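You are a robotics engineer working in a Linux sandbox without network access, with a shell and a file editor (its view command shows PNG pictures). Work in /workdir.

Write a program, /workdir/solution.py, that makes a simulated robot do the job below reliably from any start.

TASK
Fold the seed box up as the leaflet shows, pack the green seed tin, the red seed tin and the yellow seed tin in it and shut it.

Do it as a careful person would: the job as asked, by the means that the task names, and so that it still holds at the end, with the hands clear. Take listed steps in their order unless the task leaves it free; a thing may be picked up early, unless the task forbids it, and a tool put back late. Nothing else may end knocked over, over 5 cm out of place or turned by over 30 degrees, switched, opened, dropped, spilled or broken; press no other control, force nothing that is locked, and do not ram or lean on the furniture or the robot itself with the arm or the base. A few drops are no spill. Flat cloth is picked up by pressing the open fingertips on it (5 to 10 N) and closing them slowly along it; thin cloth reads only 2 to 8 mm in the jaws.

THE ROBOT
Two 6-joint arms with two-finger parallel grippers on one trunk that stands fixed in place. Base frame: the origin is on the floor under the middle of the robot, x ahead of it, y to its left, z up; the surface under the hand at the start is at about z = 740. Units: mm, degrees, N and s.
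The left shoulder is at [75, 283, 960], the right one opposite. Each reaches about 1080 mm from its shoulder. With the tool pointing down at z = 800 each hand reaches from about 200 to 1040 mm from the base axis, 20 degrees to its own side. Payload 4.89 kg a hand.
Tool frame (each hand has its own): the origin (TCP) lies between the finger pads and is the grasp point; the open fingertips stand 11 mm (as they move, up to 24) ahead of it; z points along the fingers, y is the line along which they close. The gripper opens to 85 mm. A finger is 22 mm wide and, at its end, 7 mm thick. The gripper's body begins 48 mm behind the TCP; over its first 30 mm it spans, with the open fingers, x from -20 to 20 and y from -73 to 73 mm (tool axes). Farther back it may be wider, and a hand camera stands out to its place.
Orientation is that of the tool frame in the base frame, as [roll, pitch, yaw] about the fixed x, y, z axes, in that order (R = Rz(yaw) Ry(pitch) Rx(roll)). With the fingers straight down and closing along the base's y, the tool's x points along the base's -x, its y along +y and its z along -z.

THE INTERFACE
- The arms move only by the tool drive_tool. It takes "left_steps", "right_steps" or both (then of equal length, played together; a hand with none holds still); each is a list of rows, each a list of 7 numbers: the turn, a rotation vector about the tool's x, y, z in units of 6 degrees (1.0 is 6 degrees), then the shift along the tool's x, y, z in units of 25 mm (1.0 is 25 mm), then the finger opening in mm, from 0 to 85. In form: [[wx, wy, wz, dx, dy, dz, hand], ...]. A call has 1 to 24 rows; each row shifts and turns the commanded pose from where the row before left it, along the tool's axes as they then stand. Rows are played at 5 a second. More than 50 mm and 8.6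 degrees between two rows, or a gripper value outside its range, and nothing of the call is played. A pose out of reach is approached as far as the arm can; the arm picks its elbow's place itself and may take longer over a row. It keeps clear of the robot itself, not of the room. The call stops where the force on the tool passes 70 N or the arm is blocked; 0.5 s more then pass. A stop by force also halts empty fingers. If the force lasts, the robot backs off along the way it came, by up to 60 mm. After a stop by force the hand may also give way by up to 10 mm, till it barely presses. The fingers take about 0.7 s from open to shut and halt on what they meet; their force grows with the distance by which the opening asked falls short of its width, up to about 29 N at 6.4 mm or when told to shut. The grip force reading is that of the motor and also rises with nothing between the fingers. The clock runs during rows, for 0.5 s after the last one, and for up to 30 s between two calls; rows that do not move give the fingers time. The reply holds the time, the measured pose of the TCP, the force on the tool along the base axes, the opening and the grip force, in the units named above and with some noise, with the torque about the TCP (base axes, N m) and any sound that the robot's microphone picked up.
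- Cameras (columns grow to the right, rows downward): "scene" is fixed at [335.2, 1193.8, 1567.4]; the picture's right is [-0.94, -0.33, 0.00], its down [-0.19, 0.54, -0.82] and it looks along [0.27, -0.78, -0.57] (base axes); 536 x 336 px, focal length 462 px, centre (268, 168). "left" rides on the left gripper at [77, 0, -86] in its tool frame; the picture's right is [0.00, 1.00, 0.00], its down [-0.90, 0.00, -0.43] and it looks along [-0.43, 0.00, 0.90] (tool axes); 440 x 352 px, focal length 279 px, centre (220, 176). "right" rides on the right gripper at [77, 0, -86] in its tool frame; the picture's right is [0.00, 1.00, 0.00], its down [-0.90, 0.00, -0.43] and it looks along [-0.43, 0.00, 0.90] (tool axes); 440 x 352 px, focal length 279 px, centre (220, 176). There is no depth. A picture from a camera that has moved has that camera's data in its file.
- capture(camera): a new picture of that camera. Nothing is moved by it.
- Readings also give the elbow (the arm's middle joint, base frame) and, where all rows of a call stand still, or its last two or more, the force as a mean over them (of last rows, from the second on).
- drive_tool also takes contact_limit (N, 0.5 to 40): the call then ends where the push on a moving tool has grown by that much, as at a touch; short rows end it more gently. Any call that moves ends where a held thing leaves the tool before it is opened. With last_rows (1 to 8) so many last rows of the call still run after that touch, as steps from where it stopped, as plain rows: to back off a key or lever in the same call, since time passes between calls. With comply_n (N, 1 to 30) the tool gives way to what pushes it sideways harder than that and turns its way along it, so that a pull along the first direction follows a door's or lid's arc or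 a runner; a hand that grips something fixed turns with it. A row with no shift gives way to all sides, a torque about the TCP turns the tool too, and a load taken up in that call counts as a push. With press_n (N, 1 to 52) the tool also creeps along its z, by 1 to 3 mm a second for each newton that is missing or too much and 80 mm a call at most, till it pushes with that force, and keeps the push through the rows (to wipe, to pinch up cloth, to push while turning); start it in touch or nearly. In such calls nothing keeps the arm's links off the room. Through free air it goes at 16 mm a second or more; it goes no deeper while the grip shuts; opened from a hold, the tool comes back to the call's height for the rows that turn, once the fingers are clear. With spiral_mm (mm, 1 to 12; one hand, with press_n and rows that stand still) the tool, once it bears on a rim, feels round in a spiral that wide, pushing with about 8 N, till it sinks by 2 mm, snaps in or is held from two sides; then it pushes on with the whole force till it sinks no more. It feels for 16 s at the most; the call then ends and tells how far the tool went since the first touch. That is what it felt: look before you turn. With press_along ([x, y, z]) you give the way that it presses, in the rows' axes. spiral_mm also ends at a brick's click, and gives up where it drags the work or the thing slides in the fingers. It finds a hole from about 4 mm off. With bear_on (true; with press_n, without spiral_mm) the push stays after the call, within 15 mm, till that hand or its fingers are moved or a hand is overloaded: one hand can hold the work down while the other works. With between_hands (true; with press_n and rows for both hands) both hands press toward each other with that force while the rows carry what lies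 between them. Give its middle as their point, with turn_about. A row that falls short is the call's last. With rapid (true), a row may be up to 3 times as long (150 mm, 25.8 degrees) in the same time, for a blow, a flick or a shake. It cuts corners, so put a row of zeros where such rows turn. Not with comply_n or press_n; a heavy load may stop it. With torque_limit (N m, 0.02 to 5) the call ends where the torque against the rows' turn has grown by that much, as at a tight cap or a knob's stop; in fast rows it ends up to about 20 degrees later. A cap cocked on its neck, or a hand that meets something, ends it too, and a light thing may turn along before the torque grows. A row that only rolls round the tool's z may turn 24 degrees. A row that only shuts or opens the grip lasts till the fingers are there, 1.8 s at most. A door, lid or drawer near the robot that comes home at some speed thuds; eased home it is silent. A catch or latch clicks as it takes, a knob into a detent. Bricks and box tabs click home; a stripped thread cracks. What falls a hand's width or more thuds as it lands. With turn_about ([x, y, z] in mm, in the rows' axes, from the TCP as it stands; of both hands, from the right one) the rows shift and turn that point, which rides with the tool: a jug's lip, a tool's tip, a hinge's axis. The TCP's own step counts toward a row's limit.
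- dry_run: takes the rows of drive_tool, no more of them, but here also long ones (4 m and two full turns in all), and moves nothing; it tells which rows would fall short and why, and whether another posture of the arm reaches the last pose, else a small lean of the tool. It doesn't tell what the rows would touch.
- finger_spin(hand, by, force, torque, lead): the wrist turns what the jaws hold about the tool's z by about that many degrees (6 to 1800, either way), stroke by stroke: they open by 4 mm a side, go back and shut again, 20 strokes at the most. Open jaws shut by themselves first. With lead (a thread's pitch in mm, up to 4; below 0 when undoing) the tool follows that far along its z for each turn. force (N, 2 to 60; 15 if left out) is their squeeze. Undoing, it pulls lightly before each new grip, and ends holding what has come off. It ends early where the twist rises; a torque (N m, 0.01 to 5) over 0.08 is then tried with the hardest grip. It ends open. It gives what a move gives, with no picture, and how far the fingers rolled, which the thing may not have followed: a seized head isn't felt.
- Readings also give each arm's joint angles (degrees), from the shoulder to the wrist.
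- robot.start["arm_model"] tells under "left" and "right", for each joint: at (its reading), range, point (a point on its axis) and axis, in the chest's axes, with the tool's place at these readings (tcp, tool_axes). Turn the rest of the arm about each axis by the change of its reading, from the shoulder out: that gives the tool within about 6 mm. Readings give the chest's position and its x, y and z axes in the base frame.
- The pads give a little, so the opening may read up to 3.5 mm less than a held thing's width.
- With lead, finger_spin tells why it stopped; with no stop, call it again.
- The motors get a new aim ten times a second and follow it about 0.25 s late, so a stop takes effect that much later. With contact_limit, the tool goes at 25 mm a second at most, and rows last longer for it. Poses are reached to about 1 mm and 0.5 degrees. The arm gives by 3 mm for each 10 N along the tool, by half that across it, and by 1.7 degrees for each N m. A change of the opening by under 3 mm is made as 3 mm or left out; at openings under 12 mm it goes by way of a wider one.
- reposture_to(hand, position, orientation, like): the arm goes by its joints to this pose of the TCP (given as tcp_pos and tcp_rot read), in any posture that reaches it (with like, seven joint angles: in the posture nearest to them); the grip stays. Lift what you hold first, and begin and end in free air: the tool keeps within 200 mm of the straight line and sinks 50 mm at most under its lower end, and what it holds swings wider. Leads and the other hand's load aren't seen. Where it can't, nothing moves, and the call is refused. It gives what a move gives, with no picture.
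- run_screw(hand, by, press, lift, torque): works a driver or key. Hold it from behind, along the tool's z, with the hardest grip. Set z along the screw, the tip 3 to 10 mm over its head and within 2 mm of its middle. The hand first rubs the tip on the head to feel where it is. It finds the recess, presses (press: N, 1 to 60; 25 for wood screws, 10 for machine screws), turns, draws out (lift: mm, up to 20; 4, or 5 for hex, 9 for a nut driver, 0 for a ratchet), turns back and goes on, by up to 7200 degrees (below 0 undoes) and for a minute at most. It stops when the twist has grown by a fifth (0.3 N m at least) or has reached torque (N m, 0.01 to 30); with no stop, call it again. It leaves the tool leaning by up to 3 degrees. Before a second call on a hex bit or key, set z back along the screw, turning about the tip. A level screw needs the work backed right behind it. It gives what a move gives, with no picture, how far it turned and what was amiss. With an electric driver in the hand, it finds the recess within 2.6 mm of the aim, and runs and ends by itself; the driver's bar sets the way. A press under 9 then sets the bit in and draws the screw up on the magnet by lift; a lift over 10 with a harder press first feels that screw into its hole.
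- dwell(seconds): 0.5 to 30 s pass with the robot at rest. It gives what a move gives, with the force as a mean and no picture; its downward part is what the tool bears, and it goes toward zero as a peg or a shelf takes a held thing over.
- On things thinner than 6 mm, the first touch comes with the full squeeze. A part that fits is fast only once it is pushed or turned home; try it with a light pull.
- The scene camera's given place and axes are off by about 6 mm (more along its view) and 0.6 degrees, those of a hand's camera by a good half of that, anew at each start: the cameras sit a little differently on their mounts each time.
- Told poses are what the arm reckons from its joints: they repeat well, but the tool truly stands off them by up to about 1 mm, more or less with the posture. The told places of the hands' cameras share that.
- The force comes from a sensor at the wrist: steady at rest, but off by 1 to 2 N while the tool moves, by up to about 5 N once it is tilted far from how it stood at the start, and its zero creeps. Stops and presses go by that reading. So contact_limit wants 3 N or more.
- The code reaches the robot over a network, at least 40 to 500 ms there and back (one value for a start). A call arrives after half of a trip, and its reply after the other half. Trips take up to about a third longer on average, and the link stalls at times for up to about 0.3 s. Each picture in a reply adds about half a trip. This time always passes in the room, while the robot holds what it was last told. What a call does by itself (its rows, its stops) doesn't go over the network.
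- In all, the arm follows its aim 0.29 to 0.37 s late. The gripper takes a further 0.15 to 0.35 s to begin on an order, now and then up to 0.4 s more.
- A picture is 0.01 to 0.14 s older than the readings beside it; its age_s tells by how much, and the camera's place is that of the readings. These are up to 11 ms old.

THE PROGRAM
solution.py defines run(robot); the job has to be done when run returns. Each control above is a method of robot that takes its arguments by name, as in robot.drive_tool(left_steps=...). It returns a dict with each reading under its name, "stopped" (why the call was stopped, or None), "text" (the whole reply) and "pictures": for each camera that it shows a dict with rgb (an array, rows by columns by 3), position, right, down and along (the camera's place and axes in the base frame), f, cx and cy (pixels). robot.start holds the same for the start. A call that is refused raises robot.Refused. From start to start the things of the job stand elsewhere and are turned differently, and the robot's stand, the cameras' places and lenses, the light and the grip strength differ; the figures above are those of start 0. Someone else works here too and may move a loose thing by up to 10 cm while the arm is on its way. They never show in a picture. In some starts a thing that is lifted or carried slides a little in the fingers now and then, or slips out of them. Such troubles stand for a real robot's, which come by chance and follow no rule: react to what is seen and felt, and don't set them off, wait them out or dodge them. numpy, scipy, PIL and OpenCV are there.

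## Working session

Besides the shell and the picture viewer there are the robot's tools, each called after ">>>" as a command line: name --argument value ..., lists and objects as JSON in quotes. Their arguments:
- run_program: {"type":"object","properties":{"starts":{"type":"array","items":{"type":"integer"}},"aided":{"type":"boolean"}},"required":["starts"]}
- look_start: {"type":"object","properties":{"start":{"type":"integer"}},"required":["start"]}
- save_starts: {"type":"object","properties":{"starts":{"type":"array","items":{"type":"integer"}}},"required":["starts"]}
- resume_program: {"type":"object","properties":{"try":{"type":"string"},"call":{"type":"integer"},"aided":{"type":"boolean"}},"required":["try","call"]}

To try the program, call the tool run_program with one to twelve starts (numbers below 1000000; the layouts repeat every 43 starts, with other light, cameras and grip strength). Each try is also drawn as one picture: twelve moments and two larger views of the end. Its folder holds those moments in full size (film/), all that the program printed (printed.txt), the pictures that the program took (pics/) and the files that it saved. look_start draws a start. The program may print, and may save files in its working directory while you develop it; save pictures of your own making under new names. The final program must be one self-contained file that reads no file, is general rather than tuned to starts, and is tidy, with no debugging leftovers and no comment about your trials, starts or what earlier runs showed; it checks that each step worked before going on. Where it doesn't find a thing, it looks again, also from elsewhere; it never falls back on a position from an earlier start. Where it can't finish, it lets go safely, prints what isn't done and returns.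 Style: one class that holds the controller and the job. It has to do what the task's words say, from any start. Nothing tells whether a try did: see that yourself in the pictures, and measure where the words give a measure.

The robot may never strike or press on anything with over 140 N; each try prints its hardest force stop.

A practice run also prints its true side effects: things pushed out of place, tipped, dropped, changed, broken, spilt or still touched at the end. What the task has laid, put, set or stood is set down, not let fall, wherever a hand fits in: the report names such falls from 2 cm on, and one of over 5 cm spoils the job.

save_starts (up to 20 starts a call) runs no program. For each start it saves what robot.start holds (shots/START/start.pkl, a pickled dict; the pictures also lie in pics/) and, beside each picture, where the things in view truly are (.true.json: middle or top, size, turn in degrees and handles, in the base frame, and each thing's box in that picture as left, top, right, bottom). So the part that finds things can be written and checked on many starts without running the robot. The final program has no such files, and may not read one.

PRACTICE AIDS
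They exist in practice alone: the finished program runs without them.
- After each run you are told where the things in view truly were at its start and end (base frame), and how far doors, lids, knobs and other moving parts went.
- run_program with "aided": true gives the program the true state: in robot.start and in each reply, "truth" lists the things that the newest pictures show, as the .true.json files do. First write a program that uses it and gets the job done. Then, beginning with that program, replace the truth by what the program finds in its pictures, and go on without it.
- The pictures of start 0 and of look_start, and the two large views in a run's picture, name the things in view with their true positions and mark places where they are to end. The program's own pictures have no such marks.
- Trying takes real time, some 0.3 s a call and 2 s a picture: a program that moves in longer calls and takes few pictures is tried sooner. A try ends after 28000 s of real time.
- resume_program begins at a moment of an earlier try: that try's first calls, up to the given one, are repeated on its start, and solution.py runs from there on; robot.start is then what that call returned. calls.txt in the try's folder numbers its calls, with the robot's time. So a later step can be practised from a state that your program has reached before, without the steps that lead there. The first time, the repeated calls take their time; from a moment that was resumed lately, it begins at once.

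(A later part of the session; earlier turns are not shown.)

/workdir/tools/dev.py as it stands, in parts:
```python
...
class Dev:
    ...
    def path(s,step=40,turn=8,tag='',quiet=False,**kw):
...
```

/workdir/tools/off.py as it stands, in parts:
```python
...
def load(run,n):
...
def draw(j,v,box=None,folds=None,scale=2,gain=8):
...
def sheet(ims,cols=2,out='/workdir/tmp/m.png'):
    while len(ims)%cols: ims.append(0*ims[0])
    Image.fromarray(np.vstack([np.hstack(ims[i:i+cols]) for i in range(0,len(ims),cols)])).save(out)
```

>>> run_program --starts '[10,18,11,17]' --aided true

```text
start 10: the program ran to its end; ended at 660 s after 319 calls; force stops 1, the hardest at 70 N; side effects: none; picture: runs/031_start10/film.png
truly, at the start (base frame, mm): seed box middle [707.0, 12.0, 741.0], turned 0.0 degrees; seed tin middle [604.0, -266.0, 749.0], turned 28.0 degrees; seed box inside top [707.0, 13.0, 743.0], turned 0.0 degrees; seed tin middle [945.0, -106.0, 749.0], turned -3.0 degrees; seed tin middle [936.0, -251.0, 749.0], turned 124.0 degrees; seed box left back ear middle [586.0, 129.0, 741.0], turned to 0.0 degrees (shut 90.0, open 0.0); seed box left lid wing middle [596.0, 245.0, 741.0], turned to 0.0 degrees (shut 90.0, open 0.0); seed box inner wall middle [706.0, -163.0, 741.0], turned to -0.0 degrees (shut 90.0, open 0.0); seed box wall top middle [707.0, -134.0, 741.0], turned to -0.0 degrees (shut 90.0, open 0.0); seed box left front ear middle [585.0, -105.0, 741.0], turned to -0.0 degrees (shut 90.0, open 0.0); seed box front wall middle [707.0, -106.0, 741.0], turned to -0.0 degrees (shut 90.0, open 0.0); seed box left side middle [585.0, 12.0, 741.0], turned to 0.0 degrees (shut 90.0, open 0.0); seed box back wall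 middle [708.0, 129.0, 741.0], turned to -0.0 degrees (shut 90.0, open 0.0); seed box lid middle [708.0, 241.0, 741.0], turned to 0.0 degrees (shut 90.0, open 0.0); seed box lid flap middle [709.0, 349.0, 741.0], turned to 0.0 degrees (shut 90.0, open 0.0); seed box right front ear middle [829.0, -106.0, 741.0], turned to -0.0 degrees (shut 90.0, open 0.0)
truly, at the end (base frame, mm): seed box middle [615.0, 219.0, 741.0], turned -1.0 degrees; seed box inside top [615.0, 221.0, 743.0], turned -1.0 degrees; seed box wall top middle [614.0, 131.0, 793.0], turned to 81.2 degrees (shut 90.0, open 0.0); seed box lid flap middle [614.0, 139.0, 770.0], turned to 87.0 degrees (shut 90.0, open 0.0); seed box lid middle [615.0, 227.0, 792.0], turned to 92.7 degrees (shut 90.0, open 0.0); seed box inner wall middle [614.0, 135.0, 768.0], turned to 97.9 degrees (shut 90.0, open 0.0); seed box front wall middle [614.0, 128.0, 767.0], turned to 89.5 degrees (shut 90.0, open 0.0); seed box left lid wing middle [523.0, 224.0, 772.0], turned to 89.7 degrees (shut 90.0, open 0.0); seed box left side middle [518.0, 221.0, 767.0], turned to 89.3 degrees (shut 90.0, open 0.0); seed box right lid wing middle [704.0, 222.0, 772.0], turned to 98.2 degrees (shut 90.0, open 0.0); seed box right side middle [712.0, 218.0, 767.0], turned to 89.3 degrees (shut 90.0, open 0.0); seed box left back ear middle [548.0, 309.0, 767.0], turned to 89.7 degrees (shut 90.0, open 0.0); seed box back wall middle [616.0, 312.0, 767.0], turned to 87.6 degrees (shut 90.0, open 0.0); seed box right back ear middle [684.0, 307.0, 767.0], turned to 89.6 degrees (shut 90.0, open 0.0)
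truly, parts that move: seed box left back ear turns from 90 (shut) to 0 (open) degrees: 0 at the start, -19.7 to 172 on the way, 89.7 at the end; seed box left lid wing turns from 90 (shut) to 0 (open) degrees: 0 at the start, 0 to 172 on the way, 89.7 at the end; seed box inner wall turns from 90 (shut) to 0 (open) degrees: -0 at the start, -0 to 109.3 on the way, 97.9 at the end; seed box wall top turns from 90 (shut) to 0 (open) degrees: -0 at the start, -0 to 97.7 on the way, 81.2 at the end; seed box left front ear turns from 90 (shut) to 0 (open) degrees: -0 at the start, -19.7 to 113.7 on the way, 89.6 at the end; seed box front wall turns from 90 (shut) to 0 (open) degrees: -0 at the start, -0 to 93.9 on the way, 89.5 at the end; seed box left side turns from 90 (shut) to 0 (open) degrees: 0 at the start, -0.1 to 143.8 on the way, 89.3 at the end; seed box back wall turns from 90 (shut) to 0 (open) degrees: -0 at the start, -0.2 to 91.1 on the way, 87.6 at the end
survey ok: call 3, 2s, real 6s
set_out ok: call 77, 138s, real 200s
95 blocked fold_side('far',) stopped in row 4 (right hand): the force on the tool passed 
fold_sides ok: call 115, 210s, real 319s
fold_ears ok: call 146, 291s, real 453s
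168 retry roll_inner_wall()
fold_front ok: call 181, 376s, real 580s
fold_lid_flaps ok: call 222, 461s, real 726s
fold_back_wall ok: call 238, 498s, real 801s
pack ok: call 292, 606s, real 951s
shut ok: call 319, 660s, real 1048s
The box is folded, packed and shut.
FW=90 IW=98 LFE=90 LLW=90 LS=89 L=93 LF=87 RFE=90 RLW=98 RS=89 WT=81

start 18: the program ran to its end; ended at 355 s after 183 calls; force stops 0; side effects: none; picture: runs/031_start18/film.png
truly, at the start (base frame, mm): seed box middle [808.0, 199.0, 741.0], turned -15.0 degrees; seed tin middle [876.0, -235.0, 749.0], turned 15.0 degrees; seed box inside top [809.0, 201.0, 743.0], turned -15.0 degrees; seed tin middle [754.0, -146.0, 749.0], turned -41.0 degrees; seed tin middle [1017.0, -206.0, 749.0], turned -9.0 degrees; seed box left front ear middle [660.0, 117.0, 741.0], turned to -0.0 degrees (shut 90.0, open 0.0); seed box left side middle [690.0, 230.0, 741.0], turned to 0.0 degrees (shut 90.0, open 0.0); seed box left back ear middle [720.0, 343.0, 741.0], turned to 0.0 degrees (shut 90.0, open 0.0); seed box front wall middle [778.0, 86.0, 741.0], turned to -0.0 degrees (shut 90.0, open 0.0); seed box wall top middle [771.0, 58.0, 741.0], turned to -0.0 degrees (shut 90.0, open 0.0); seed box inner wall middle [764.0, 30.0, 741.0], turned to -0.0 degrees (shut 90.0, open 0.0)
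truly, at the end (base frame, mm): seed box middle [764.0, 86.0, 741.0], turned -1.0 degrees; seed tin middle [876.0, -235.0, 749.0], turned 15.0 degrees; seed box inside top [764.0, 87.0, 743.0], turned -1.0 degrees; seed tin middle [708.0, -199.0, 749.0], turned -41.0 degrees; seed tin middle [1017.0, -206.0, 749.0], turned -9.0 degrees; seed box right back ear middle [843.0, 169.0, 775.0], turned to 97.9 degrees (shut 90.0, open 0.0); seed box left back ear middle [687.0, 171.0, 775.0], turned to 97.4 degrees (shut 90.0, open 0.0); seed box back wall middle [766.0, 203.0, 742.0], turned to 0.1 degrees (shut 90.0, open 0.0); seed box right side middle [869.0, 84.0, 766.0], turned to 70.9 degrees (shut 90.0, open 0.0); seed box left side middle [659.0, 87.0, 766.0], turned to 71.1 degrees (shut 90.0, open 0.0); seed box lid middle [767.0, 315.0, 742.0], turned to -0.1 degrees (shut 90.0, open 0.0); seed box right front ear middle [842.0, -13.0, 775.0], turned to 70.4 degrees (shut 90.0, open 0.0); seed box front wall middle [763.0, -23.0, 760.0], turned to 47.0 degrees (shut 90.0, open 0.0); seed box left front ear middle [685.0, -11.0, 775.0], turned to 70.5 degrees (shut 90.0, open 0.0); seed box wall top middle [763.0, -42.0, 782.0], turned to 13.7 degrees (shut 90.0, open 0.0); seed box right lid wing middle [879.0, 317.0, 742.0], turned to 0.1 degrees (shut 90.0, open 0.0)
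truly, parts that move: seed box left front ear turns from 90 (shut) to 0 (open) degrees: -0 at the start, -21.4 to 113.9 on the way, 70.5 at the end; seed box left side turns from 90 (shut) to 0 (open) degrees: 0 at the start, 0 to 144.4 on the way, 71.1 at the end; seed box left back ear turns from 90 (shut) to 0 (open) degrees: 0 at the start, -21.4 to 172.1 on the way, 97.4 at the end; seed box front wall turns from 90 (shut) to 0 (open) degrees: -0 at the start, -0.1 to 96.8 on the way, 47 at the end; seed box wall top turns from 90 (shut) to 0 (open) degrees: -0 at the start, -0 to 31.6 on the way, 13.7 at the end; seed box inner wall turns from 90 (shut) to 0 (open) degrees: -0 at the start, -0 to 34.8 on the way, 15.5 at the end; seed box right front ear turns from 90 (shut) to 0 (open) degrees: -0 at the start, -13.7 to 113.8 on the way, 70.4 at the end; seed box right side turns from 90 (shut) to 0 (open) degrees: 0 at the start, 0 to 141.4 on the way, 70.9 at the end
survey ok: call 3, 2s, real 6s
set_out ok: call 96, 161s, real 223s
fold_sides ok: call 121, 208s, real 308s
fold_ears ok: call 152, 287s, real 439s
163 retry raise_front_wall()
Stopped: the box can't be made out. Not done: folding the front wall, folding the lid's wings and flap, raising the back wall, packing the tins, shutting the lid.
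BW=0 FW=47 LBE=97 LFE=70 LS=71 L=-0 RBE=98 RFE=70 RLW=0 RS=71 WT=14

start 11: the program ran to its end; ended at 430 s after 210 calls; force stops 2, the hardest at 78 N; side effects: none; picture: runs/031_start11/film.png
truly, at the start (base frame, mm): seed box middle [838.0, 5.0, 741.0], turned 26.0 degrees; seed tin middle [661.0, -118.0, 749.0], turned 83.0 degrees; seed box inside top [837.0, 7.0, 743.0], turned 26.0 degrees; seed tin middle [674.0, -303.0, 749.0], turned -83.0 degrees; seed tin middle [935.0, -264.0, 749.0], turned 144.0 degrees; seed box left lid wing middle [634.0, 164.0, 741.0], turned to 0.0 degrees (shut 90.0, open 0.0); seed box lid middle [736.0, 211.0, 741.0], turned to 0.0 degrees (shut 90.0, open 0.0); seed box lid flap middle [688.0, 307.0, 741.0], turned to 0.0 degrees (shut 90.0, open 0.0); seed box left back ear middle [677.0, 55.0, 741.0], turned to 0.0 degrees (shut 90.0, open 0.0); seed box back wall middle [786.0, 110.0, 741.0], turned to -0.0 degrees (shut 90.0, open 0.0); seed box right lid wing middle [835.0, 264.0, 741.0], turned to 0.0 degrees (shut 90.0, open 0.0); seed box right back ear middle [895.0, 164.0, 741.0], turned to 0.0 degrees (shut 90.0, open 0.0); seed box left front ear middle [781.0, -154.0, 741.0], turned to -0.0 degrees (shut 90.0, open 0.0); seed box left side middle [729.0, -49.0, 741.0], turned to 0.0 degrees (shut 90.0, open 0.0)
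truly, at the end (base frame, mm): seed box middle [718.0, 147.0, 741.0], turned -1.0 degrees; seed tin middle [785.0, -334.0, 749.0], turned 83.0 degrees; seed box inside top [718.0, 149.0, 743.0], turned -1.0 degrees; seed tin middle [673.0, -306.0, 749.0], turned -83.0 degrees; seed tin middle [935.0, -264.0, 749.0], turned 144.0 degrees; seed box right back ear middle [794.0, 231.0, 773.0], turned to 96.9 degrees (shut 90.0, open 0.0); seed box left back ear middle [645.0, 233.0, 773.0], turned to 97.6 degrees (shut 90.0, open 0.0); seed box back wall middle [720.0, 265.0, 742.0], turned to 0.0 degrees (shut 90.0, open 0.0); seed box right side middle [820.0, 145.0, 766.0], turned to 76.3 degrees (shut 90.0, open 0.0); seed box left side middle [615.0, 150.0, 767.0], turned to 77.1 degrees (shut 90.0, open 0.0); seed box lid middle [722.0, 377.0, 742.0], turned to -0.0 degrees (shut 90.0, open 0.0); seed box inner wall middle [715.0, 32.0, 810.0], turned to 56.9 degrees (shut 90.0, open 0.0); seed box right front ear middle [790.0, 51.0, 773.0], turned to 76.7 degrees (shut 90.0, open 0.0); seed box left front ear middle [641.0, 54.0, 773.0], turned to 77.3 degrees (shut 90.0, open 0.0); seed box front wall middle [715.0, 40.0, 762.0], turned to 51.3 degrees (shut 90.0, open 0.0); seed box wall top middle [715.0, 22.0, 784.0], turned to 8.0 degrees (shut 90.0, open 0.0)
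truly, parts that move: seed box left lid wing turns from 90 (shut) to 0 (open) degrees: 0 at the start, -0.1 to 0 on the way, 0 at the end; seed box lid turns from 90 (shut) to 0 (open) degrees: 0 at the start, -0.7 to 0 on the way, -0 at the end; seed box lid flap turns from 90 (shut) to 0 (open) degrees: 0 at the start, 0 to 0 on the way, 0 at the end; seed box left back ear turns from 90 (shut) to 0 (open) degrees: 0 at the start, -20.3 to 172.1 on the way, 97.6 at the end; seed box back wall turns from 90 (shut) to 0 (open) degrees: -0 at the start, -0 to 0.6 on the way, 0 at the end; seed box right lid wing turns from 90 (shut) to 0 (open) degrees: 0 at the start, 0 to 0.2 on the way, 0.2 at the end; seed box right back ear turns from 90 (shut) to 0 (open) degrees: 0 at the start, -14.7 to 172.1 on the way, 96.9 at the end; seed box left front ear turns from 90 (shut) to 0 (open) degrees: -0 at the start, -20.3 to 109.7 on the way, 77.3 at the end
survey ok: call 3, 2s, real 6s
set_out ok: call 67, 120s, real 178s
75 blocked fold_side('near',) stopped in row 4 (right hand): the force on the tool passed 
fold_sides ok: call 105, 190s, real 296s
fold_ears ok: call 135, 271s, real 432s
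162 retry roll_inner_wall()
173 retry roll_inner_wall()
177 blocked roll_inner_wall() stopped in row 12 (right hand): the force on the tool passed
205 retry roll_inner_wall()
Stopped: the inner wall doesn't lock. Not done: folding the front wall, folding the lid's wings and flap, raising the back wall, packing the tins, shutting the lid.
BW=0 FW=51 IW=57 LBE=98 LFE=77 LS=77 L=-0 RBE=97 RFE=77 RS=76 WT=8

start 17: the program ran to its end; ended at 309 s after 147 calls; force stops 0; side effects: none; picture: runs/031_start17/film.png
truly, at the start (base frame, mm): seed box middle [596.0, 141.0, 741.0], turned -11.0 degrees; seed tin middle [630.0, -158.0, 749.0], turned -112.0 degrees; seed box inside top [596.0, 143.0, 743.0], turned -11.0 degrees; seed tin middle [546.0, -324.0, 749.0], turned 128.0 degrees; seed tin middle [789.0, -189.0, 749.0], turned -3.0 degrees; seed box back wall middle [618.0, 256.0, 741.0], turned to -0.0 degrees (shut 90.0, open 0.0); seed box right back ear middle [738.0, 232.0, 741.0], turned to 0.0 degrees (shut 90.0, open 0.0); seed box right side middle [716.0, 118.0, 741.0], turned to 0.0 degrees (shut 90.0, open 0.0); seed box lid middle [640.0, 366.0, 741.0], turned to 0.0 degrees (shut 90.0, open 0.0); seed box right lid wing middle [750.0, 348.0, 741.0], turned to 0.0 degrees (shut 90.0, open 0.0); seed box left back ear middle [498.0, 279.0, 741.0], turned to 0.0 degrees (shut 90.0, open 0.0); seed box left side middle [476.0, 164.0, 741.0], turned to 0.0 degrees (shut 90.0, open 0.0); seed box left lid wing middle [530.0, 391.0, 741.0], turned to 0.0 degrees (shut 90.0, open 0.0); seed box front wall middle [574.0, 26.0, 741.0], turned to -0.0 degrees (shut 90.0, open 0.0); seed box right front ear middle [693.0, 2.0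, 741.0], turned to -0.0 degrees (shut 90.0, open 0.0); seed box wall top middle [568.0, -3.0, 741.0], turned to -0.0 degrees (shut 90.0, open 0.0)
truly, at the end (base frame, mm): seed box middle [566.0, 264.0, 741.0], turned -1.0 degrees; seed tin middle [630.0, -158.0, 749.0], turned -112.0 degrees; seed box inside top [566.0, 265.0, 743.0], turned -1.0 degrees; seed tin middle [546.0, -324.0, 749.0], turned 128.0 degrees; seed tin middle [789.0, -189.0, 749.0], turned -3.0 degrees; seed box right back ear middle [642.0, 347.0, 773.0], turned to 97.8 degrees (shut 90.0, open 0.0); seed box left back ear middle [492.0, 349.0, 773.0], turned to 98.2 degrees (shut 90.0, open 0.0); seed box back wall middle [568.0, 381.0, 742.0], turned to 0.1 degrees (shut 90.0, open 0.0); seed box right side middle [668.0, 262.0, 767.0], turned to 77.0 degrees (shut 90.0, open 0.0); seed box left side middle [463.0, 266.0, 766.0], turned to 75.8 degrees (shut 90.0, open 0.0); seed box lid middle [570.0, 493.0, 742.0], turned to -0.1 degrees (shut 90.0, open 0.0); seed box right front ear middle [640.0, 161.0, 772.0], turned to 64.1 degrees (shut 90.0, open 0.0); seed box left front ear middle [487.0, 164.0, 773.0], turned to 63.8 degrees (shut 90.0, open 0.0); seed box front wall middle [563.0, 147.0, 742.0], turned to 0.1 degrees (shut 90.0, open 0.0); seed box right lid wing middle [683.0, 494.0, 742.0], turned to 0.1 degrees (shut 90.0, open 0.0); seed box left lid wing middle [459.0, 499.0, 742.0], turned to 0.1 degrees (shut 90.0, open 0.0)
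truly, parts that move: seed box back wall turns from 90 (shut) to 0 (open) degrees: -0 at the start, -0 to 0.2 on the way, 0.1 at the end; seed box right back ear turns from 90 (shut) to 0 (open) degrees: 0 at the start, -15.6 to 172 on the way, 97.8 at the end; seed box right side turns from 90 (shut) to 0 (open) degrees: 0 at the start, 0 to 142.1 on the way, 77 at the end; seed box lid turns from 90 (shut) to 0 (open) degrees: 0 at the start, -0.2 to 0 on the way, -0.1 at the end; seed box right lid wing turns from 90 (shut) to 0 (open) degrees: 0 at the start, 0 to 0.1 on the way, 0.1 at the end; seed box left back ear turns from 90 (shut) to 0 (open) degrees: 0 at the start, -17.9 to 172 on the way, 98.2 at the end; seed box left side turns from 90 (shut) to 0 (open) degrees: 0 at the start, 0 to 143 on the way, 75.8 at the end; seed box left lid wing turns from 90 (shut) to 0 (open) degrees: 0 at the start, 0 to 0.1 on the way, 0.1 at the end
survey ok: call 3, 2s, real 7s
set_out ok: call 75, 143s, real 199s
fold_sides ok: call 102, 197s, real 296s
128 retry fold_front_ear('near',)
Stopped: the box can't be made out. Not done: folding the ears, folding the front wall, folding the lid's wings and flap, raising the back wall, packing the tins, shutting the lid.
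BW=0 FW=0 LBE=98 LFE=64 LLW=0 LS=76 L=-0 RBE=98 RFE=64 RLW=0 RS=77
```

View /workdir/runs/031_start10/film.png

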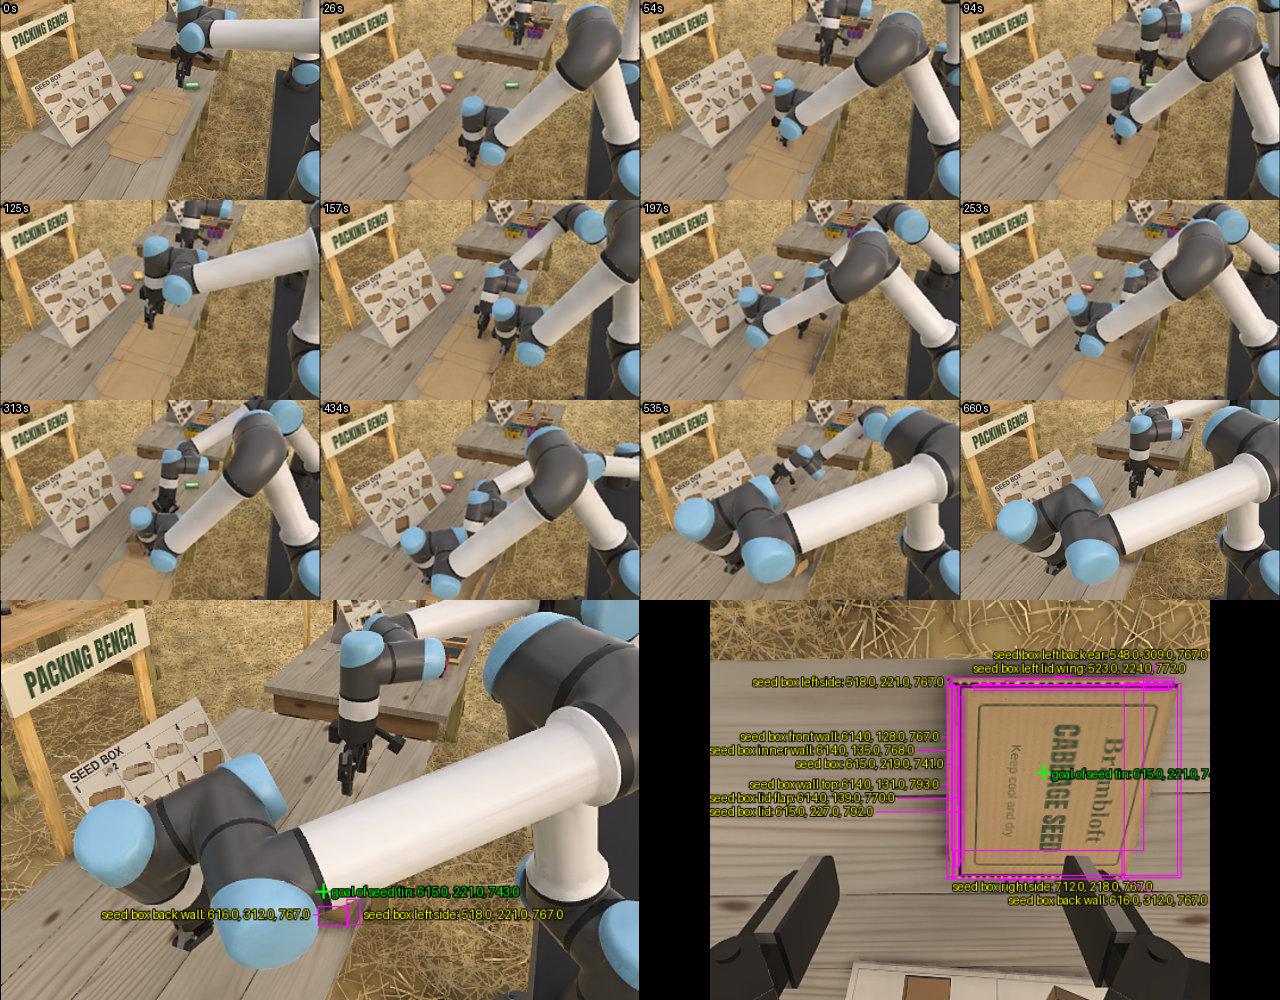

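```bash
cd /workdir; awk '$1==92,$1==100' runs/031_start10/log.txt | cut -c1-260; echo; awk '/^## .* raise_front/,/^## .* seat_tabs/' runs/031_start10/log.txt | cut -c1-200
```

```text
92 166 look<look_on CAP left 
      fit (620,231,-1.5) m118 s0.89 err(-0.5,-0.5,-0.1)
      fit (620,231,-1.5) m118 s0.89 err(-0.6,-0.5,-0.1)
      fit (621,231,-1.4) m116 s0.94 err(0.2,-0.5,0.0) near side=77
   == fold_side('near',) -> True
## 92 fold_side_far real 245s
93 170 travel<catch_edge |l10 (168,20.9,10.6) w0.0 |r F(2.9,0.9,46.5) 
94 171 catch_edge<swing |l2 (166,20.4,0.5) w0.0 |r F(3.2,1.0,46.4) 
95 172 press<catch_edge press=20 |l8 (156,21.4,2.6) w0.0 e(-2.5,1.0,1.9) >> 'stopped in row 4 (right hand): the forc ['stopped in row 4 (right hand): the force on the tool passed its limit at 70 N (the readings are from after the']  BOX(618.3,231.4,-0.5)
96 175 let_go<fold_sides |l3 (156,20.9,2.5) w9.9 
97 176 let_go<fold_sides |l2 (155,44.6,68.5) w9.9 
98 178 let_go<fold_sides |r3 (-1.0,-25.9,5.4) w10.2 
99 180 let_go<fold_sides |r2 (-1.7,-62.8,61.3) w9.9 e(-0.2,0.6,-2.2) 
## 99 fold_side_far real 266s
100 182 travel<pin |l8 (-39.3,110,226) w85.1 

## 146 raise_front_wall real 453s
147 296 travel<catch_edge |l F(1.7,-1.1,36.7) |r15 (0.7,-221,9.7) w0.0 
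148 297 catch_edge<raise_front_wall |l F(1.9,-0.9,36.9) |r2 (-0.3,-218,-1.0) w0.0 
149 299 press<catch_edge press=12 |l F(2.0,0.2,36.5) |r8 (-0.5,-207,-1.0) w0.0 e(-0.6,3.7,-0.0) F(-1.4,-11.9,2.4) 
150 303 press<raise_front_wall press=12 |l F(1.8,1.3,36.3) |r14 (-0.3,-204,20.6) w0.0 F(-0.8,-9.3,0.4) FW=6 IW=6 WT=6
151 306 raise_front_wall<fold_front |l F(1.7,1.7,36.4) |r14 (-0.9,-161,48.6) w0.0 F(-1.6,-3.1,1.0) FW=13 IW=19 WT=47 BOX(617.1,231.3,0.4)
152 312 raise_front_wall<fold_front |l F(1.7,1.6,36.6) |r24 (-0.6,-64.4,69.9) w0.0 e(-0.9,1.1,1.6) F(0.4,-1.6,4.1) FW=90 IW=16 LFE=108 LS=71 RFE=108 RS=70
153 313 raise_front_wall<fold_front |l F(1.6,1.6,36.3) |r1 (-0.7,-59.7,67.7) w0.0 e(-0.9,1.7,1.4) F(0.5,0.0,4.7) FW=93 LFE=114 RFE=114
154 316 raise_front_wall<fold_front |l F(1.4,2.0,36.5) |r9 (-1.2,-168,52.8) w0.0 FW=45 IW=7 LFE=70 RFE=70 WT=25
155 316 raise_front_wall<fold_front |l F(2.0,1.3,35.9) |r1 (-0.5,-193,62.5) w0.0 
156 320 travel<look |l F(1.1,1.2,36.5) |r14 (-41.7,-129,225) w85.1 e(-1.8,0.7,-0.2) 
157 320 look<look_on CAP right 
      likeliest 3 [60]
      fit (618,217,-0.0) m67 s0.60 err(0.5,-14.3,-0.4)
      fit (618,217,-0.0) m69 s0.62 err(0.5,-14.3,-0.4)
      likeliest 3 [60]
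      fit (617,225,-0.3) m81 s0.76 err(-0.2,-6.2,-0.6) front wall=55
   == raise_front_wall() -> True
## 157 roll_inner_wall real 500s
158 323 travel<roll_inner_wall |l F(0.7,1.3,36.8) |r7 (-0.0,-251,64.6) w60.5 
159 329 roll_inner_wall<fold_front |l F(1.0,1.8,36.9) |r24 (-0.6,-92.6,69.4) w61.1 FW=94 IW=10 LFE=106 RFE=106 WT=33
160 331 roll_inner_wall<fold_front |l F(1.0,2.2,36.9) |r7 (-0.2,-84.1,42.8) w66.6 F(-2.2,-0.5,4.0) FW=70 IW=20 LFE=86 LS=82 RFE=86 RS=82 WT=72
161 334 roll_inner_wall<fold_front |l F(1.3,1.7,36.5) |r14 (-0.2,-73.9,28.4) w58.9 e(-0.2,2.9,19.4) F(-2.4,0.1,4.3) >> 'stopped in row 9 (right hand): the held ['stopped in row 9 (right hand): the hel
162 337 roll_inner_wall<fold_front |l F(1.3,1.8,36.4) |r7 (-0.1,-75.7,14.9) w72.0 e(-0.1,1.2,2.5) F(-2.4,2.2,8.9) FW=84 IW=24 LFE=100 LS=84 RFE=100 RS=84
163 339 roll_inner_wall<fold_front |l F(1.4,1.5,36.3) |r7 (0.2,-89.2,15.5) w72.3 e(0.2,0.8,1.8) F(-1.5,3.0,6.8) FW=75 IW=22 LFE=88 LS=87 RFE=88 RS=87 WT=79
164 341 roll_inner_wall<fold_front |l F(1.4,1.6,36.0) |r7 (0.6,-93.4,16.3) w73.0 e(0.6,1.5,2.3) F(-0.9,4.7,8.0) FW=72 WT=82
165 343 roll_inner_wall<fold_front |l F(1.7,1.3,36.3) |r3 (0.3,-89.2,14.3) w72.3 F(-0.3,-0.7,4.9) FW=76 IW=20 LFE=93 RFE=93
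166 345 roll_inner_wall<fold_front |l F(0.9,1.4,36.5) |r6 (0.6,-87.3,92.9) w40.3 e(0.7,-1.3,-2.2) FW=50 IW=9 LFE=77 LS=77 RFE=76 RS=77 WT=46
167 347 travel<look |l F(1.1,1.8,36.5) |r5 (-39.8,-130,224) w85.1 
168 347 look<look_on CAP right 
      fit (616,228,0.5) m174 s0.89 err(-1.3,-3.7,0.1)
      fit (616,228,0.4) m168 s0.91 err(-1.3,-3.7,0.1)
   == roll_inner_wall() -> False
## 168 roll_inner_wall real 539s
169 350 travel<roll_inner_wall |l F(2.3,-0.5,36.2) |r7 (0.3,-252,64.9) w60.5 
170 355 roll_inner_wall<fold_front |l F(2.9,-1.1,36.1) |r24 (0.7,-92.6,69.8) w60.5 FW=85 IW=11 LFE=99 LS=74 RFE=99 RS=74 WT=54
171 358 roll_inner_wall<fold_front |l F(2.6,-1.0,35.9) |r7 (1.0,-82.5,45.7) w62.4 e(0.9,1.3,4.6) F(-1.2,2.2,9.8) FW=90 IW=21 LFE=111 LS=89 RFE=112 RS=89 WT=75
172 362 roll_inner_wall<fold_front |l F(2.4,-0.6,36.2) |r14 (0.0,-76.1,6.9) w34.9 e(0.0,0.9,1.9) F(-0.1,1.7,3.1) IW=55 LFE=90 LS=90 RFE=90 WT=98
173 364 roll_inner_wall<fold_front |l F(1.7,-5.4,36.9) |r7 (-0.1,-87.0,6.0) w9.3 e(-0.1,2.9,1.0) F(-1.9,10.3,2.1) IW=109 WT=71 BOX(616.7,229.5,0.3)
174 365 roll_inner_wall<fold_front |l F(1.8,-5.0,36.9) |r3 (-0.1,-87.0,6.0) w9.3 e(-0.1,1.5,1.0) F(-3.1,4.4,4.5) 
175 367 roll_inner_wall<fold_front |l F(1.8,-4.9,37.0) |r6 (0.6,-87.2,95.0) w40.3 IW=102 WT=77
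176 369 travel<look |l F(2.3,-4.4,34.3) |r5 (-39.2,-130,225) w84.8 
177 369 look<look_on CAP right 
      fit (614,226,0.6) m162 s0.89 err(-2.4,-3.9,0.3)
      fit (614,226,0.6) m162 s0.89 err(-2.4,-3.9,0.3)
   == roll_inner_wall() -> True
## 177 seat_tabs real 570s
```

```bash
cd /workdir; awk '/^## .* fold_sides/,/^## .* fold_side_far/' runs/031_start11/log.txt | cut -c1-200 | head -14; echo; awk '/^## .* raise_front/,0' runs/031_start11/log.txt | cut -c1-200 | sed 's/|l F([^)]*) //; s/<fold_front//' | head -62
```

```text
## 67 fold_sides real 178s
## 67 fold_side_near real 178s
68 121 travel<pin |l2 (-40.4,110,225) w85.1 
69 124 travel<pin |r8 (-1.4,-24.4,60.0) w0.0 
70 127 land<pin conta=6 |r7 (0.9,-25.2,7.9) w0.0 
71 129 press<bear_down press=45 |r6 (-0.5,-25.6,2.2) w0.0 e(-0.5,-1.0,-4.2) F(-1.0,6.3,44.2) 
72 129 look<look_on CAP left 
      fit (711,140,0.4) m103 s0.99 err(1.0,-0.6,-0.2)
      fit (711,140,0.4) m103 s0.99 err(1.0,-0.6,-0.2)
73 132 travel<catch_edge |l8 (-169,19.9,12.6) w0.0 |r F(0.8,5.6,45.9) 
74 134 catch_edge<swing |l3 (-166,20.0,1.2) w0.0 |r F(0.8,5.7,45.9) 
75 135 press<catch_edge press=20 |l8 (-156,20.2,-0.2) w0.0 e(3.2,-0.2,-0.9) >> 'stopped in row 4 (right hand): the forc ['stopped in row 4 (right hand): the force on the tool passed its limit at 70 N 
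76 138 let_go<fold_sides |l3 (-157,19.3,-0.8) w9.9 e(-1.7,-0.8,-0.3)  BOX(714.8,140.8,-0.6)
77 139 let_go<fold_sides |l2 (-157,43.4,66.1) w9.9 e(-1.9,-0.4,0.7) 

## 135 raise_front_wall real 432s
136 276 travel<catch_edge |r15 (0.8,-221,10.9) w0.0 
137 278 catch_edge<raise_front_wall |r3 (-0.6,-218,-1.0) w0.0 
138 280 press<catch_edge press=12 |r8 (0.0,-209,-1.1) w0.0 F(-1.8,-11.3,2.1)  BOX(715.8,139.7,-0.6)
139 284 press<raise_front_wall press=12 |r14 (0.4,-206,20.4) w0.0 F(-0.6,-10.2,0.6) FW=6 IW=6 WT=6
140 287 raise_front_wall |r14 (-0.3,-161,48.4) w0.0 F(-1.4,-3.6,0.0) FW=12 IW=54 WT=20
141 293 raise_front_wall |r24 (-0.2,-64.5,69.1) w0.0 F(0.5,-0.7,3.2) FW=90 IW=51 LFE=103 LS=71 RFE=105 RS=70 WT=18
142 294 raise_front_wall |r1 (-0.3,-60.2,66.8) w0.0 FW=94 LFE=109 RFE=110
143 296 raise_front_wall |r9 (-0.6,-169,53.0) w0.0 FW=45 IW=27 LFE=70 RFE=69 WT=8
144 297 raise_front_wall |r1 (-0.4,-193,61.9) w0.0 
145 301 travel<look |r14 (-40.3,-129,224) w85.1 
146 301 look<look_on CAP right 
      likeliest 3 [60]
      fit (716,129,-1.6) m58 s0.47 err(-0.0,-11.3,-1.0)
      fit (716,129,-1.5) m59 s0.48 err(-0.2,-11.3,-0.9)
147 303 travel<look |r4 (-70.3,-150,300) w85.1 
148 303 look<look_on CAP right 
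      tin green (783,-331) 82 (80.1,58.6) whole err(-2.5,2.8) -1
      likeliest 3 [60]
      fit (715,128,-1.0) m57 s0.58 err(-1.0,-12.3,-0.4)
      fit (714,128,-0.9) m70 s0.57 err(-1.5,-12.2,-0.3)
149 305 travel<look |r4 (10.8,-190,260) w85.1 
150 305 look<look_on CAP right 
      likeliest 3 [60]
      fit (720,126,-0.8) m179 s0.77 err(4.1,-14.6,-0.2)
      fit (720,126,-0.8) m184 s0.77 err(4.1,-14.6,-0.2)
      likeliest 3 [60]
      fit (720,126,-0.8) m177 s0.76 err(4.1,-14.8,-0.2) front wall=60
   == raise_front_wall() -> True
## 150 roll_inner_wall real 493s
151 308 travel<roll_inner_wall |r7 (-0.4,-250,64.8) w60.5 
152 313 roll_inner_wall |r24 (-0.5,-92.7,70.0) w60.5 FW=88 IW=40 LFE=94 RFE=95 WT=14
153 315 roll_inner_wall |r7 (-0.2,-79.6,56.9) w63.1 e(-0.3,3.7,15.5) F(-5.6,3.0,28.9) FW=95 IW=56 LFE=110 LS=74 RFE=111 RS=74 WT=17
154 319 roll_inner_wall |r14 (1.3,-71.3,25.1) w47.3 e(1.0,5.1,18.4) F(-4.6,7.6,34.3) FW=81 IW=83 LFE=88 RFE=89 RS=76 WT=8
155 321 roll_inner_wall |r7 (0.5,-75.7,23.3) w46.9 e(0.4,13.7,15.5) >> 'stopped in row 7 (right hand): the held ['stopped in row 7 (right hand): the held thing left the
156 322 roll_inner_wall |r1 (0.7,-78.6,21.9) w47.3 e(0.6,11.0,14.0) F(-1.7,28.1,23.8) FW=75 WT=13
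157 324 roll_inner_wall |r7 (0.5,-83.8,20.4) w46.9 e(0.4,10.8,12.6) F(-0.1,27.1,22.2) FW=70 IW=90 LS=80 RS=80
158 325 roll_inner_wall |r3 (0.6,-84.2,19.8) w47.5 e(0.4,3.9,11.9) F(-5.2,8.8,23.6) IW=92 BOX(715.7,137.2,-0.7)
159 327 roll_inner_wall |r6 (0.2,-86.1,93.8) w41.1 >> 'stopped in row 6 (right hand): the held ['stopped in row 6 (right hand): the held thing left the tool; the comman
160 328 roll_inner_wall |r1 (-0.3,-86.3,94.7) w40.0 
161 331 travel<look |r5 (-40.1,-131,225) w85.1 
162 331 look<look_on CAP right 
      fit (715,134,-1.2) m138 s0.81 err(-0.7,-4.5,-0.5)
      fit (715,133,-1.3) m141 s0.82 err(-0.6,-4.6,-0.5)
   == roll_inner_wall() -> False
## 162 roll_inner_wall real 531s
163 333 travel<roll_inner_wall |r7 (0.4,-252,65.7) w60.5 
164 339 roll_inner_wall |r24 (0.5,-91.8,69.0) w60.5 FW=85 IW=62 LFE=89 LS=73 RFE=90 RS=72 WT=10
165 342 roll_inner_wall |r7 (0.8,-78.9,55.6) w63.1 e(0.8,4.5,14.3) F(-5.3,4.9,25.9) FW=94 IW=73 LFE=104 LS=76 RFE=106 RS=76 BOX(715.5,138.3,-0.8)
166 345 roll_inner_wall |r14 (2.2,-76.4,20.4) w42.0 e(1.9,0.7,14.5) F(-6.1,-4.5,28.5) FW=90 IW=92 LFE=90 LS=79 RFE=94 RS=80 WT=7
167 347 roll_inner_wall |r7 (1.5,-79.5,16.5) w42.5 e(1.5,10.5,9.3) F(4.8,26.7,15.1) FW=88 IW=95 RFE=91 WT=11 BOX(715.4,136.6,-1.0)
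168 349 roll_inner_wall |r7 (1.4,-82.9,16.4) w42.0 e(1.4,12.1,9.3) F(4.7,31.3,14.3) FW=86 LS=81 RFE=89 RS=81 WT=12 BOX(715.1,135.2,-1.1)
169 351 roll_inner_wall |r3 (1.3,-83.4,16.3) w41.6 e(1.2,5.2,9.3) F(-1.9,12.1,16.8) IW=97
170 352 roll_inner_wall |r6 (0.2,-85.8,67.7) w41.6 e(0.1,0.2,-27.5) >> 'stopped in row 6 (right hand): the held ['stopped in row 6 (right hand): the held thing left th
171 353 roll_inner_wall |r1 (0.5,-85.8,95.0) w39.2 FW=51 IW=56 LFE=77 RFE=77
172 355 travel<look |r5 (-40.1,-130,225) w85.1 
173 355 look<look_on CAP right 
      fit (715,131,-1.7) m164 s0.83 err(-0.2,-4.2,-0.7)
      fit (715,131,-1.7) m164 s0.83 err(-0.2,-4.2,-0.7)
   == roll_inner_wall() -> False
## 173 roll_inner_wall real 572s
174 358 travel<roll_inner_wall |r7 (-0.4,-252,65.5) w60.1 
```

```bash
cd /workdir; awk '/^## .* raise_front/,0' runs/031_start18/log.txt | cut -c1-170 | sed 's/|l F([^)]*) //; s/<fold_front//' | head -36; echo; awk '/^## .* fold_front_ear/,0' runs/031_start17/log.txt | cut -c1-170 | sed 's/|l F([^)]*) //; s/<fold_front//' | head -48
```

```text
## 152 raise_front_wall real 439s
153 292 travel<catch_edge |r15 (0.1,-221,10.5) w0.0 
154 293 catch_edge<raise_front_wall |r2 (0.0,-218,-1.0) w0.0 
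155 295 press<catch_edge press=12 |r8 (0.4,-208,-0.6) w0.0 e(0.4,2.9,0.4) F(1.0,-12.8,0.9)  BOX(764.0,86.3,-0.7)
156 298 press<raise_front_wall press=12 |r14 (0.4,-204,21.2) w0.0 F(-0.6,-8.1,0.2) FW=6 IW=6 WT=7
157 302 raise_front_wall |r14 (0.2,-160,49.2) w0.0 FW=-0 IW=12
158 308 raise_front_wall |r24 (-0.7,-64.3,68.5) w0.0 
159 308 raise_front_wall |r1 (-0.9,-60.1,67.0) w0.0 
160 311 raise_front_wall |r9 (-0.0,-168,53.6) w0.0 
161 312 raise_front_wall |r1 (-0.2,-193,63.4) w0.0 
162 315 travel<look |r14 (-40.2,-129,225) w84.7 
163 315 look<look_on CAP right 
      tin red (707,-199) -41 (86.5,55.4) whole err(-1.4,0.1) -0
      likeliest 6 [0]
      fit (764,85.9,-0.8) m83 s0.91 err(-0.1,-0.8,-0.1)
      fit (764,85.9,-0.8) m82 s0.91 err(-0.1,-0.8,-0.1)
      likeliest 6 [0]
      fit (764,86.0,-0.9) m82 s0.92 err(-0.2,-0.8,-0.2) front wall=2
   == raise_front_wall() -> False
## 163 raise_front_wall real 485s
164 320 travel<catch_edge |r15 (0.3,-221,10.3) w0.0 
165 321 catch_edge<raise_front_wall |r2 (-0.2,-218,-1.0) w0.0 
166 323 press<catch_edge press=12 |r8 (0.5,-205,0.7) w0.0 e(0.7,5.0,1.7) F(-0.9,-11.0,3.2) IW=14 WT=8
167 326 press<raise_front_wall press=12 |r14 (0.4,-194,22.3) w0.0 e(0.5,8.4,1.1) F(0.0,-4.1,1.6) FW=2 IW=25 WT=20
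168 330 raise_front_wall |r13 (0.2,-161,49.1) w0.0 F(-0.3,-4.1,0.8) FW=15 IW=35 WT=32
169 335 raise_front_wall |r24 (0.1,-64.8,70.1) w0.0 e(0.1,0.7,1.8) F(-0.6,-1.2,4.2) FW=95 IW=30 LFE=109 LS=71 RFE=110 RS=70 WT=28
170 336 raise_front_wall |r1 (-0.1,-61.9,68.4) w0.0 e(-0.2,-0.5,2.1) F(0.3,-3.0,4.2) FW=97 LFE=114 RFE=114
171 339 raise_front_wall |r9 (-0.5,-169,52.8) w0.0 FW=47 IW=16 LFE=71 RFE=71 WT=14
172 340 raise_front_wall |r1 (-0.1,-194,63.3) w0.0 
173 343 travel<look |r14 (-40.4,-129,225) w85.3 
174 343 look<look_on CAP right 
      tin red (707,-199) -42 (86.7,55.4) whole err(-1.4,0.1) -1
      tin yellow (1016,-207) -11 (86.3,52.7) whole err(-1.4,-0.9) -2
      likeliest 1 [45]
      fit (765,98.3,-2.0) m38 s0.42 err(1.1,11.4,-1.4)
      fit (765,98.3,-1.9) m38 s0.42 err(1.1,11.4,-1.3)

## 118 fold_front_ear_near real 386s
119 251 release<travel |r6 (0.2,-22.2,17.0) w0.0 e(-1.0,0.3,-2.8) 
120 253 travel<pin |r8 (-40.1,-131,226) w85.2 
121 256 travel<pin |l6 (-0.8,40.4,60.2) w0.0 
122 259 land<pin conta=6 |l7 (-0.0,39.4,7.9) w0.0 
123 262 press<bear_down press=35 |l6 (-1.1,39.6,2.1) w0.0 e(-0.9,-0.2,-4.0) F(-1.4,-4.2,35.8) 
124 262 look<look_on CAP right  BOX(565.7,263.3,-1.1)
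      fit (566,260,-0.9) m54 s0.81 err(0.6,-3.1,0.3)
      fit (566,260,-0.9) m54 s0.81 err(0.6,-3.1,0.3)
125 265 travel<sweep_ear |r8 (-143,-123,12.7) w0.0 
126 269 sweep_ear_ear |r15 (-66.1,-117,11.2) w0.0 LFE=63
127 272 travel<look |r7 (-39.8,-129,225) w85.2 
128 272 look<look_on CAP right 
      fit (572,260,-1.4) m69 s0.63 err(5.9,-3.4,-0.2)
      fit (572,260,-1.3) m71 s0.63 err(5.9,-3.5,-0.2)
      fit (572,260,-1.4) m72 s0.69 err(6.0,-3.3,-0.3) near front ear=43
   == fold_front_ear('near',) -> False
## 128 fold_front_ear_near real 422s
129 275 travel<sweep_ear |r8 (-142,-122,11.1) w0.0 
130 279 sweep_ear_ear |r15 (-66.5,-118,12.2) w0.0 LS=76
131 281 travel<look |r7 (-40.2,-131,225) w85.2 
132 281 look<look_on CAP right 
      fit (570,260,-1.0) m55 s0.59 err(4.5,-3.5,0.2)
      fit (568,261,-0.7) m50 s0.57 err(2.3,-3.0,0.5)
133 284 travel<look |r4 (-69.6,-149,300) w85.2 
134 284 look<look_on CAP right 
      tin green (633,-159) 68 (85.6,57.9) whole err(3.4,-1.3) 0
      fit (569,259,-1.2) m74 s0.73 err(2.7,-4.8,0.0)
      fit (569,259,-1.2) m74 s0.73 err(2.7,-4.8,0.0)
      fit (569,259,-1.1) m71 s0.72 err(2.9,-4.8,0.0) near front ear=73
   == fold_front_ear('near',) -> True
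## 134 fold_front_ear_far real 442s
135 288 travel<sweep_ear |r11 (141,-122,11.8) w0.0 
136 292 sweep_ear_ear |r15 (67.0,-117,11.4) w0.0 RFE=64
137 294 travel<look |r8 (-39.6,-130,225) w85.2 
138 294 look<look_on CAP right 
      fit (571,260,-0.9) m60 s0.54 err(5.2,-4.2,0.3)
      fit (573,258,-0.8) m61 s0.51 err(6.7,-5.5,0.4)
139 297 travel<look |r4 (-70.2,-149,300) w85.2 
140 297 look<look_on CAP right 
      tin green (634,-159) 68 (85.7,57.7) whole err(3.6,-0.9) -0
      fit (571,259,-1.3) m69 s0.57 err(5.0,-4.8,-0.1)
      fit (571,259,-1.3) m69 s0.56 err(5.0,-4.8,-0.1)
141 299 travel<look |r4 (9.5,-191,260) w85.2 
142 299 look<look_on CAP right 
      tin green (635,-159) 68 (85.4,56.8) whole err(5.3,-1.4) -0
      tin yellow (787,-188) -3 (78.8,54.8) whole err(-2.4,1.0) -0
      fit (569,255,0.5) m57 s0.58 err(3.0,-9.1,1.8)
```

```bash
cd /workdir; cat > tmp/c5.py <<'EOF'
import sys; sys.path.insert(0,'/workdir/tools')
from off import *
ims=[]
for run,n in (('031_start17',124),('031_start17',138),('031_start10',157),('031_start10',177)):
    j,v=load(run,n); folds={**j.folds,**{k:x for k,x in v.tf.items() if k in j.folds}}
    print(run,n,v.tb,j.mounts['right'],j.height_errors,{k:round(x) for k,x in folds.items() if abs(x)>1})
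    ims.append(draw(j,v,v.tb,folds,scale=2,gain=1)[:600,80:800])
sheet(ims)
EOF
python3 tmp/c5.py; grep -h "right\[" runs/031_*/log.txt | cut -c1-200
```

```text
031_start17 124 [565.66 263.28  -1.13] [-0.74 10.72  3.14  1.   -0.46 -0.07] {'left': np.float64(0.08329423162683725), 'right': np.float64(0.8832567381922445)} {'near side': 78, 'near front ear': -4, 'near back ear': 98, 'far side': 78, 'far front ear': -1, 'far back ear': 98}
031_start17 138 [565.76 263.77  -1.2 ] [-0.74 10.72  3.14  1.   -0.46 -0.07] {'left': np.float64(0.08329423162683725), 'right': np.float64(0.8832567381922445)} {'near side': 76, 'near front ear': 64, 'near back ear': 98, 'far side': 77, 'far front ear': 64, 'far back ear': 98}
031_start10 157 [617.14 231.37   0.37] [ 0.44  0.28 -0.01  0.38  0.61 -0.22] {'left': np.float64(-0.11659328818370795), 'right': np.float64(-0.016405821581884084)} {'front wall': 45, 'wall top': 25, 'inner wall': 7, 'near side': 72, 'near front ear': 70, 'near back ear': 98, 'far side': 72, 'far front ear': 70, 'far back ear': 98}
031_start10 177 [616.57 229.57   0.29] [ 0.44  0.28 -0.01  0.38  0.61 -0.22] {'left': np.float64(-0.11659328818370795), 'right': np.float64(-0.016405821581884084)} {'front wall': 90, 'wall top': 77, 'inner wall': 102, 'near side': 89, 'near front ear': 90, 'near back ear': 98, 'far side': 89, 'far front ear': 90, 'far back ear': 98}
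      fit (611,235,-3.6) m431 s0.89 err(0.2,0.0,0.1) left[-1.54, 2.67, -1.41, 0.32, 0.17, -0.06] right[0.44, 0.28, -0.01, 0.38, 0.61, -0.22]
      fit (710,140,0.2) m478 s0.95 err(-0.1,-0.2,-0.4) left[3.21, -0.15, -1.39, 0.13, -0.11, 0.28] right[-2.25, -0.91, -0.15, -0.16, -0.31, 0.67]
      fit (565,257,-3.3) m382 s0.81 err(1.1,-3.2,0.3) left[-2.32, 3.44, 2.38, -0.01, 0.66, -0.31] right[-0.74, 10.72, 3.14, 1.0, -0.46, -0.07]
      fit (767,84.3,-3.4) m429 s0.83 err(0.9,0.0,-0.3) left[0.94, 1.65, -5.66, 0.53, 0.05, -0.06] right[0.34, 2.42, -6.23, -0.1, -0.06, 0.14]
```

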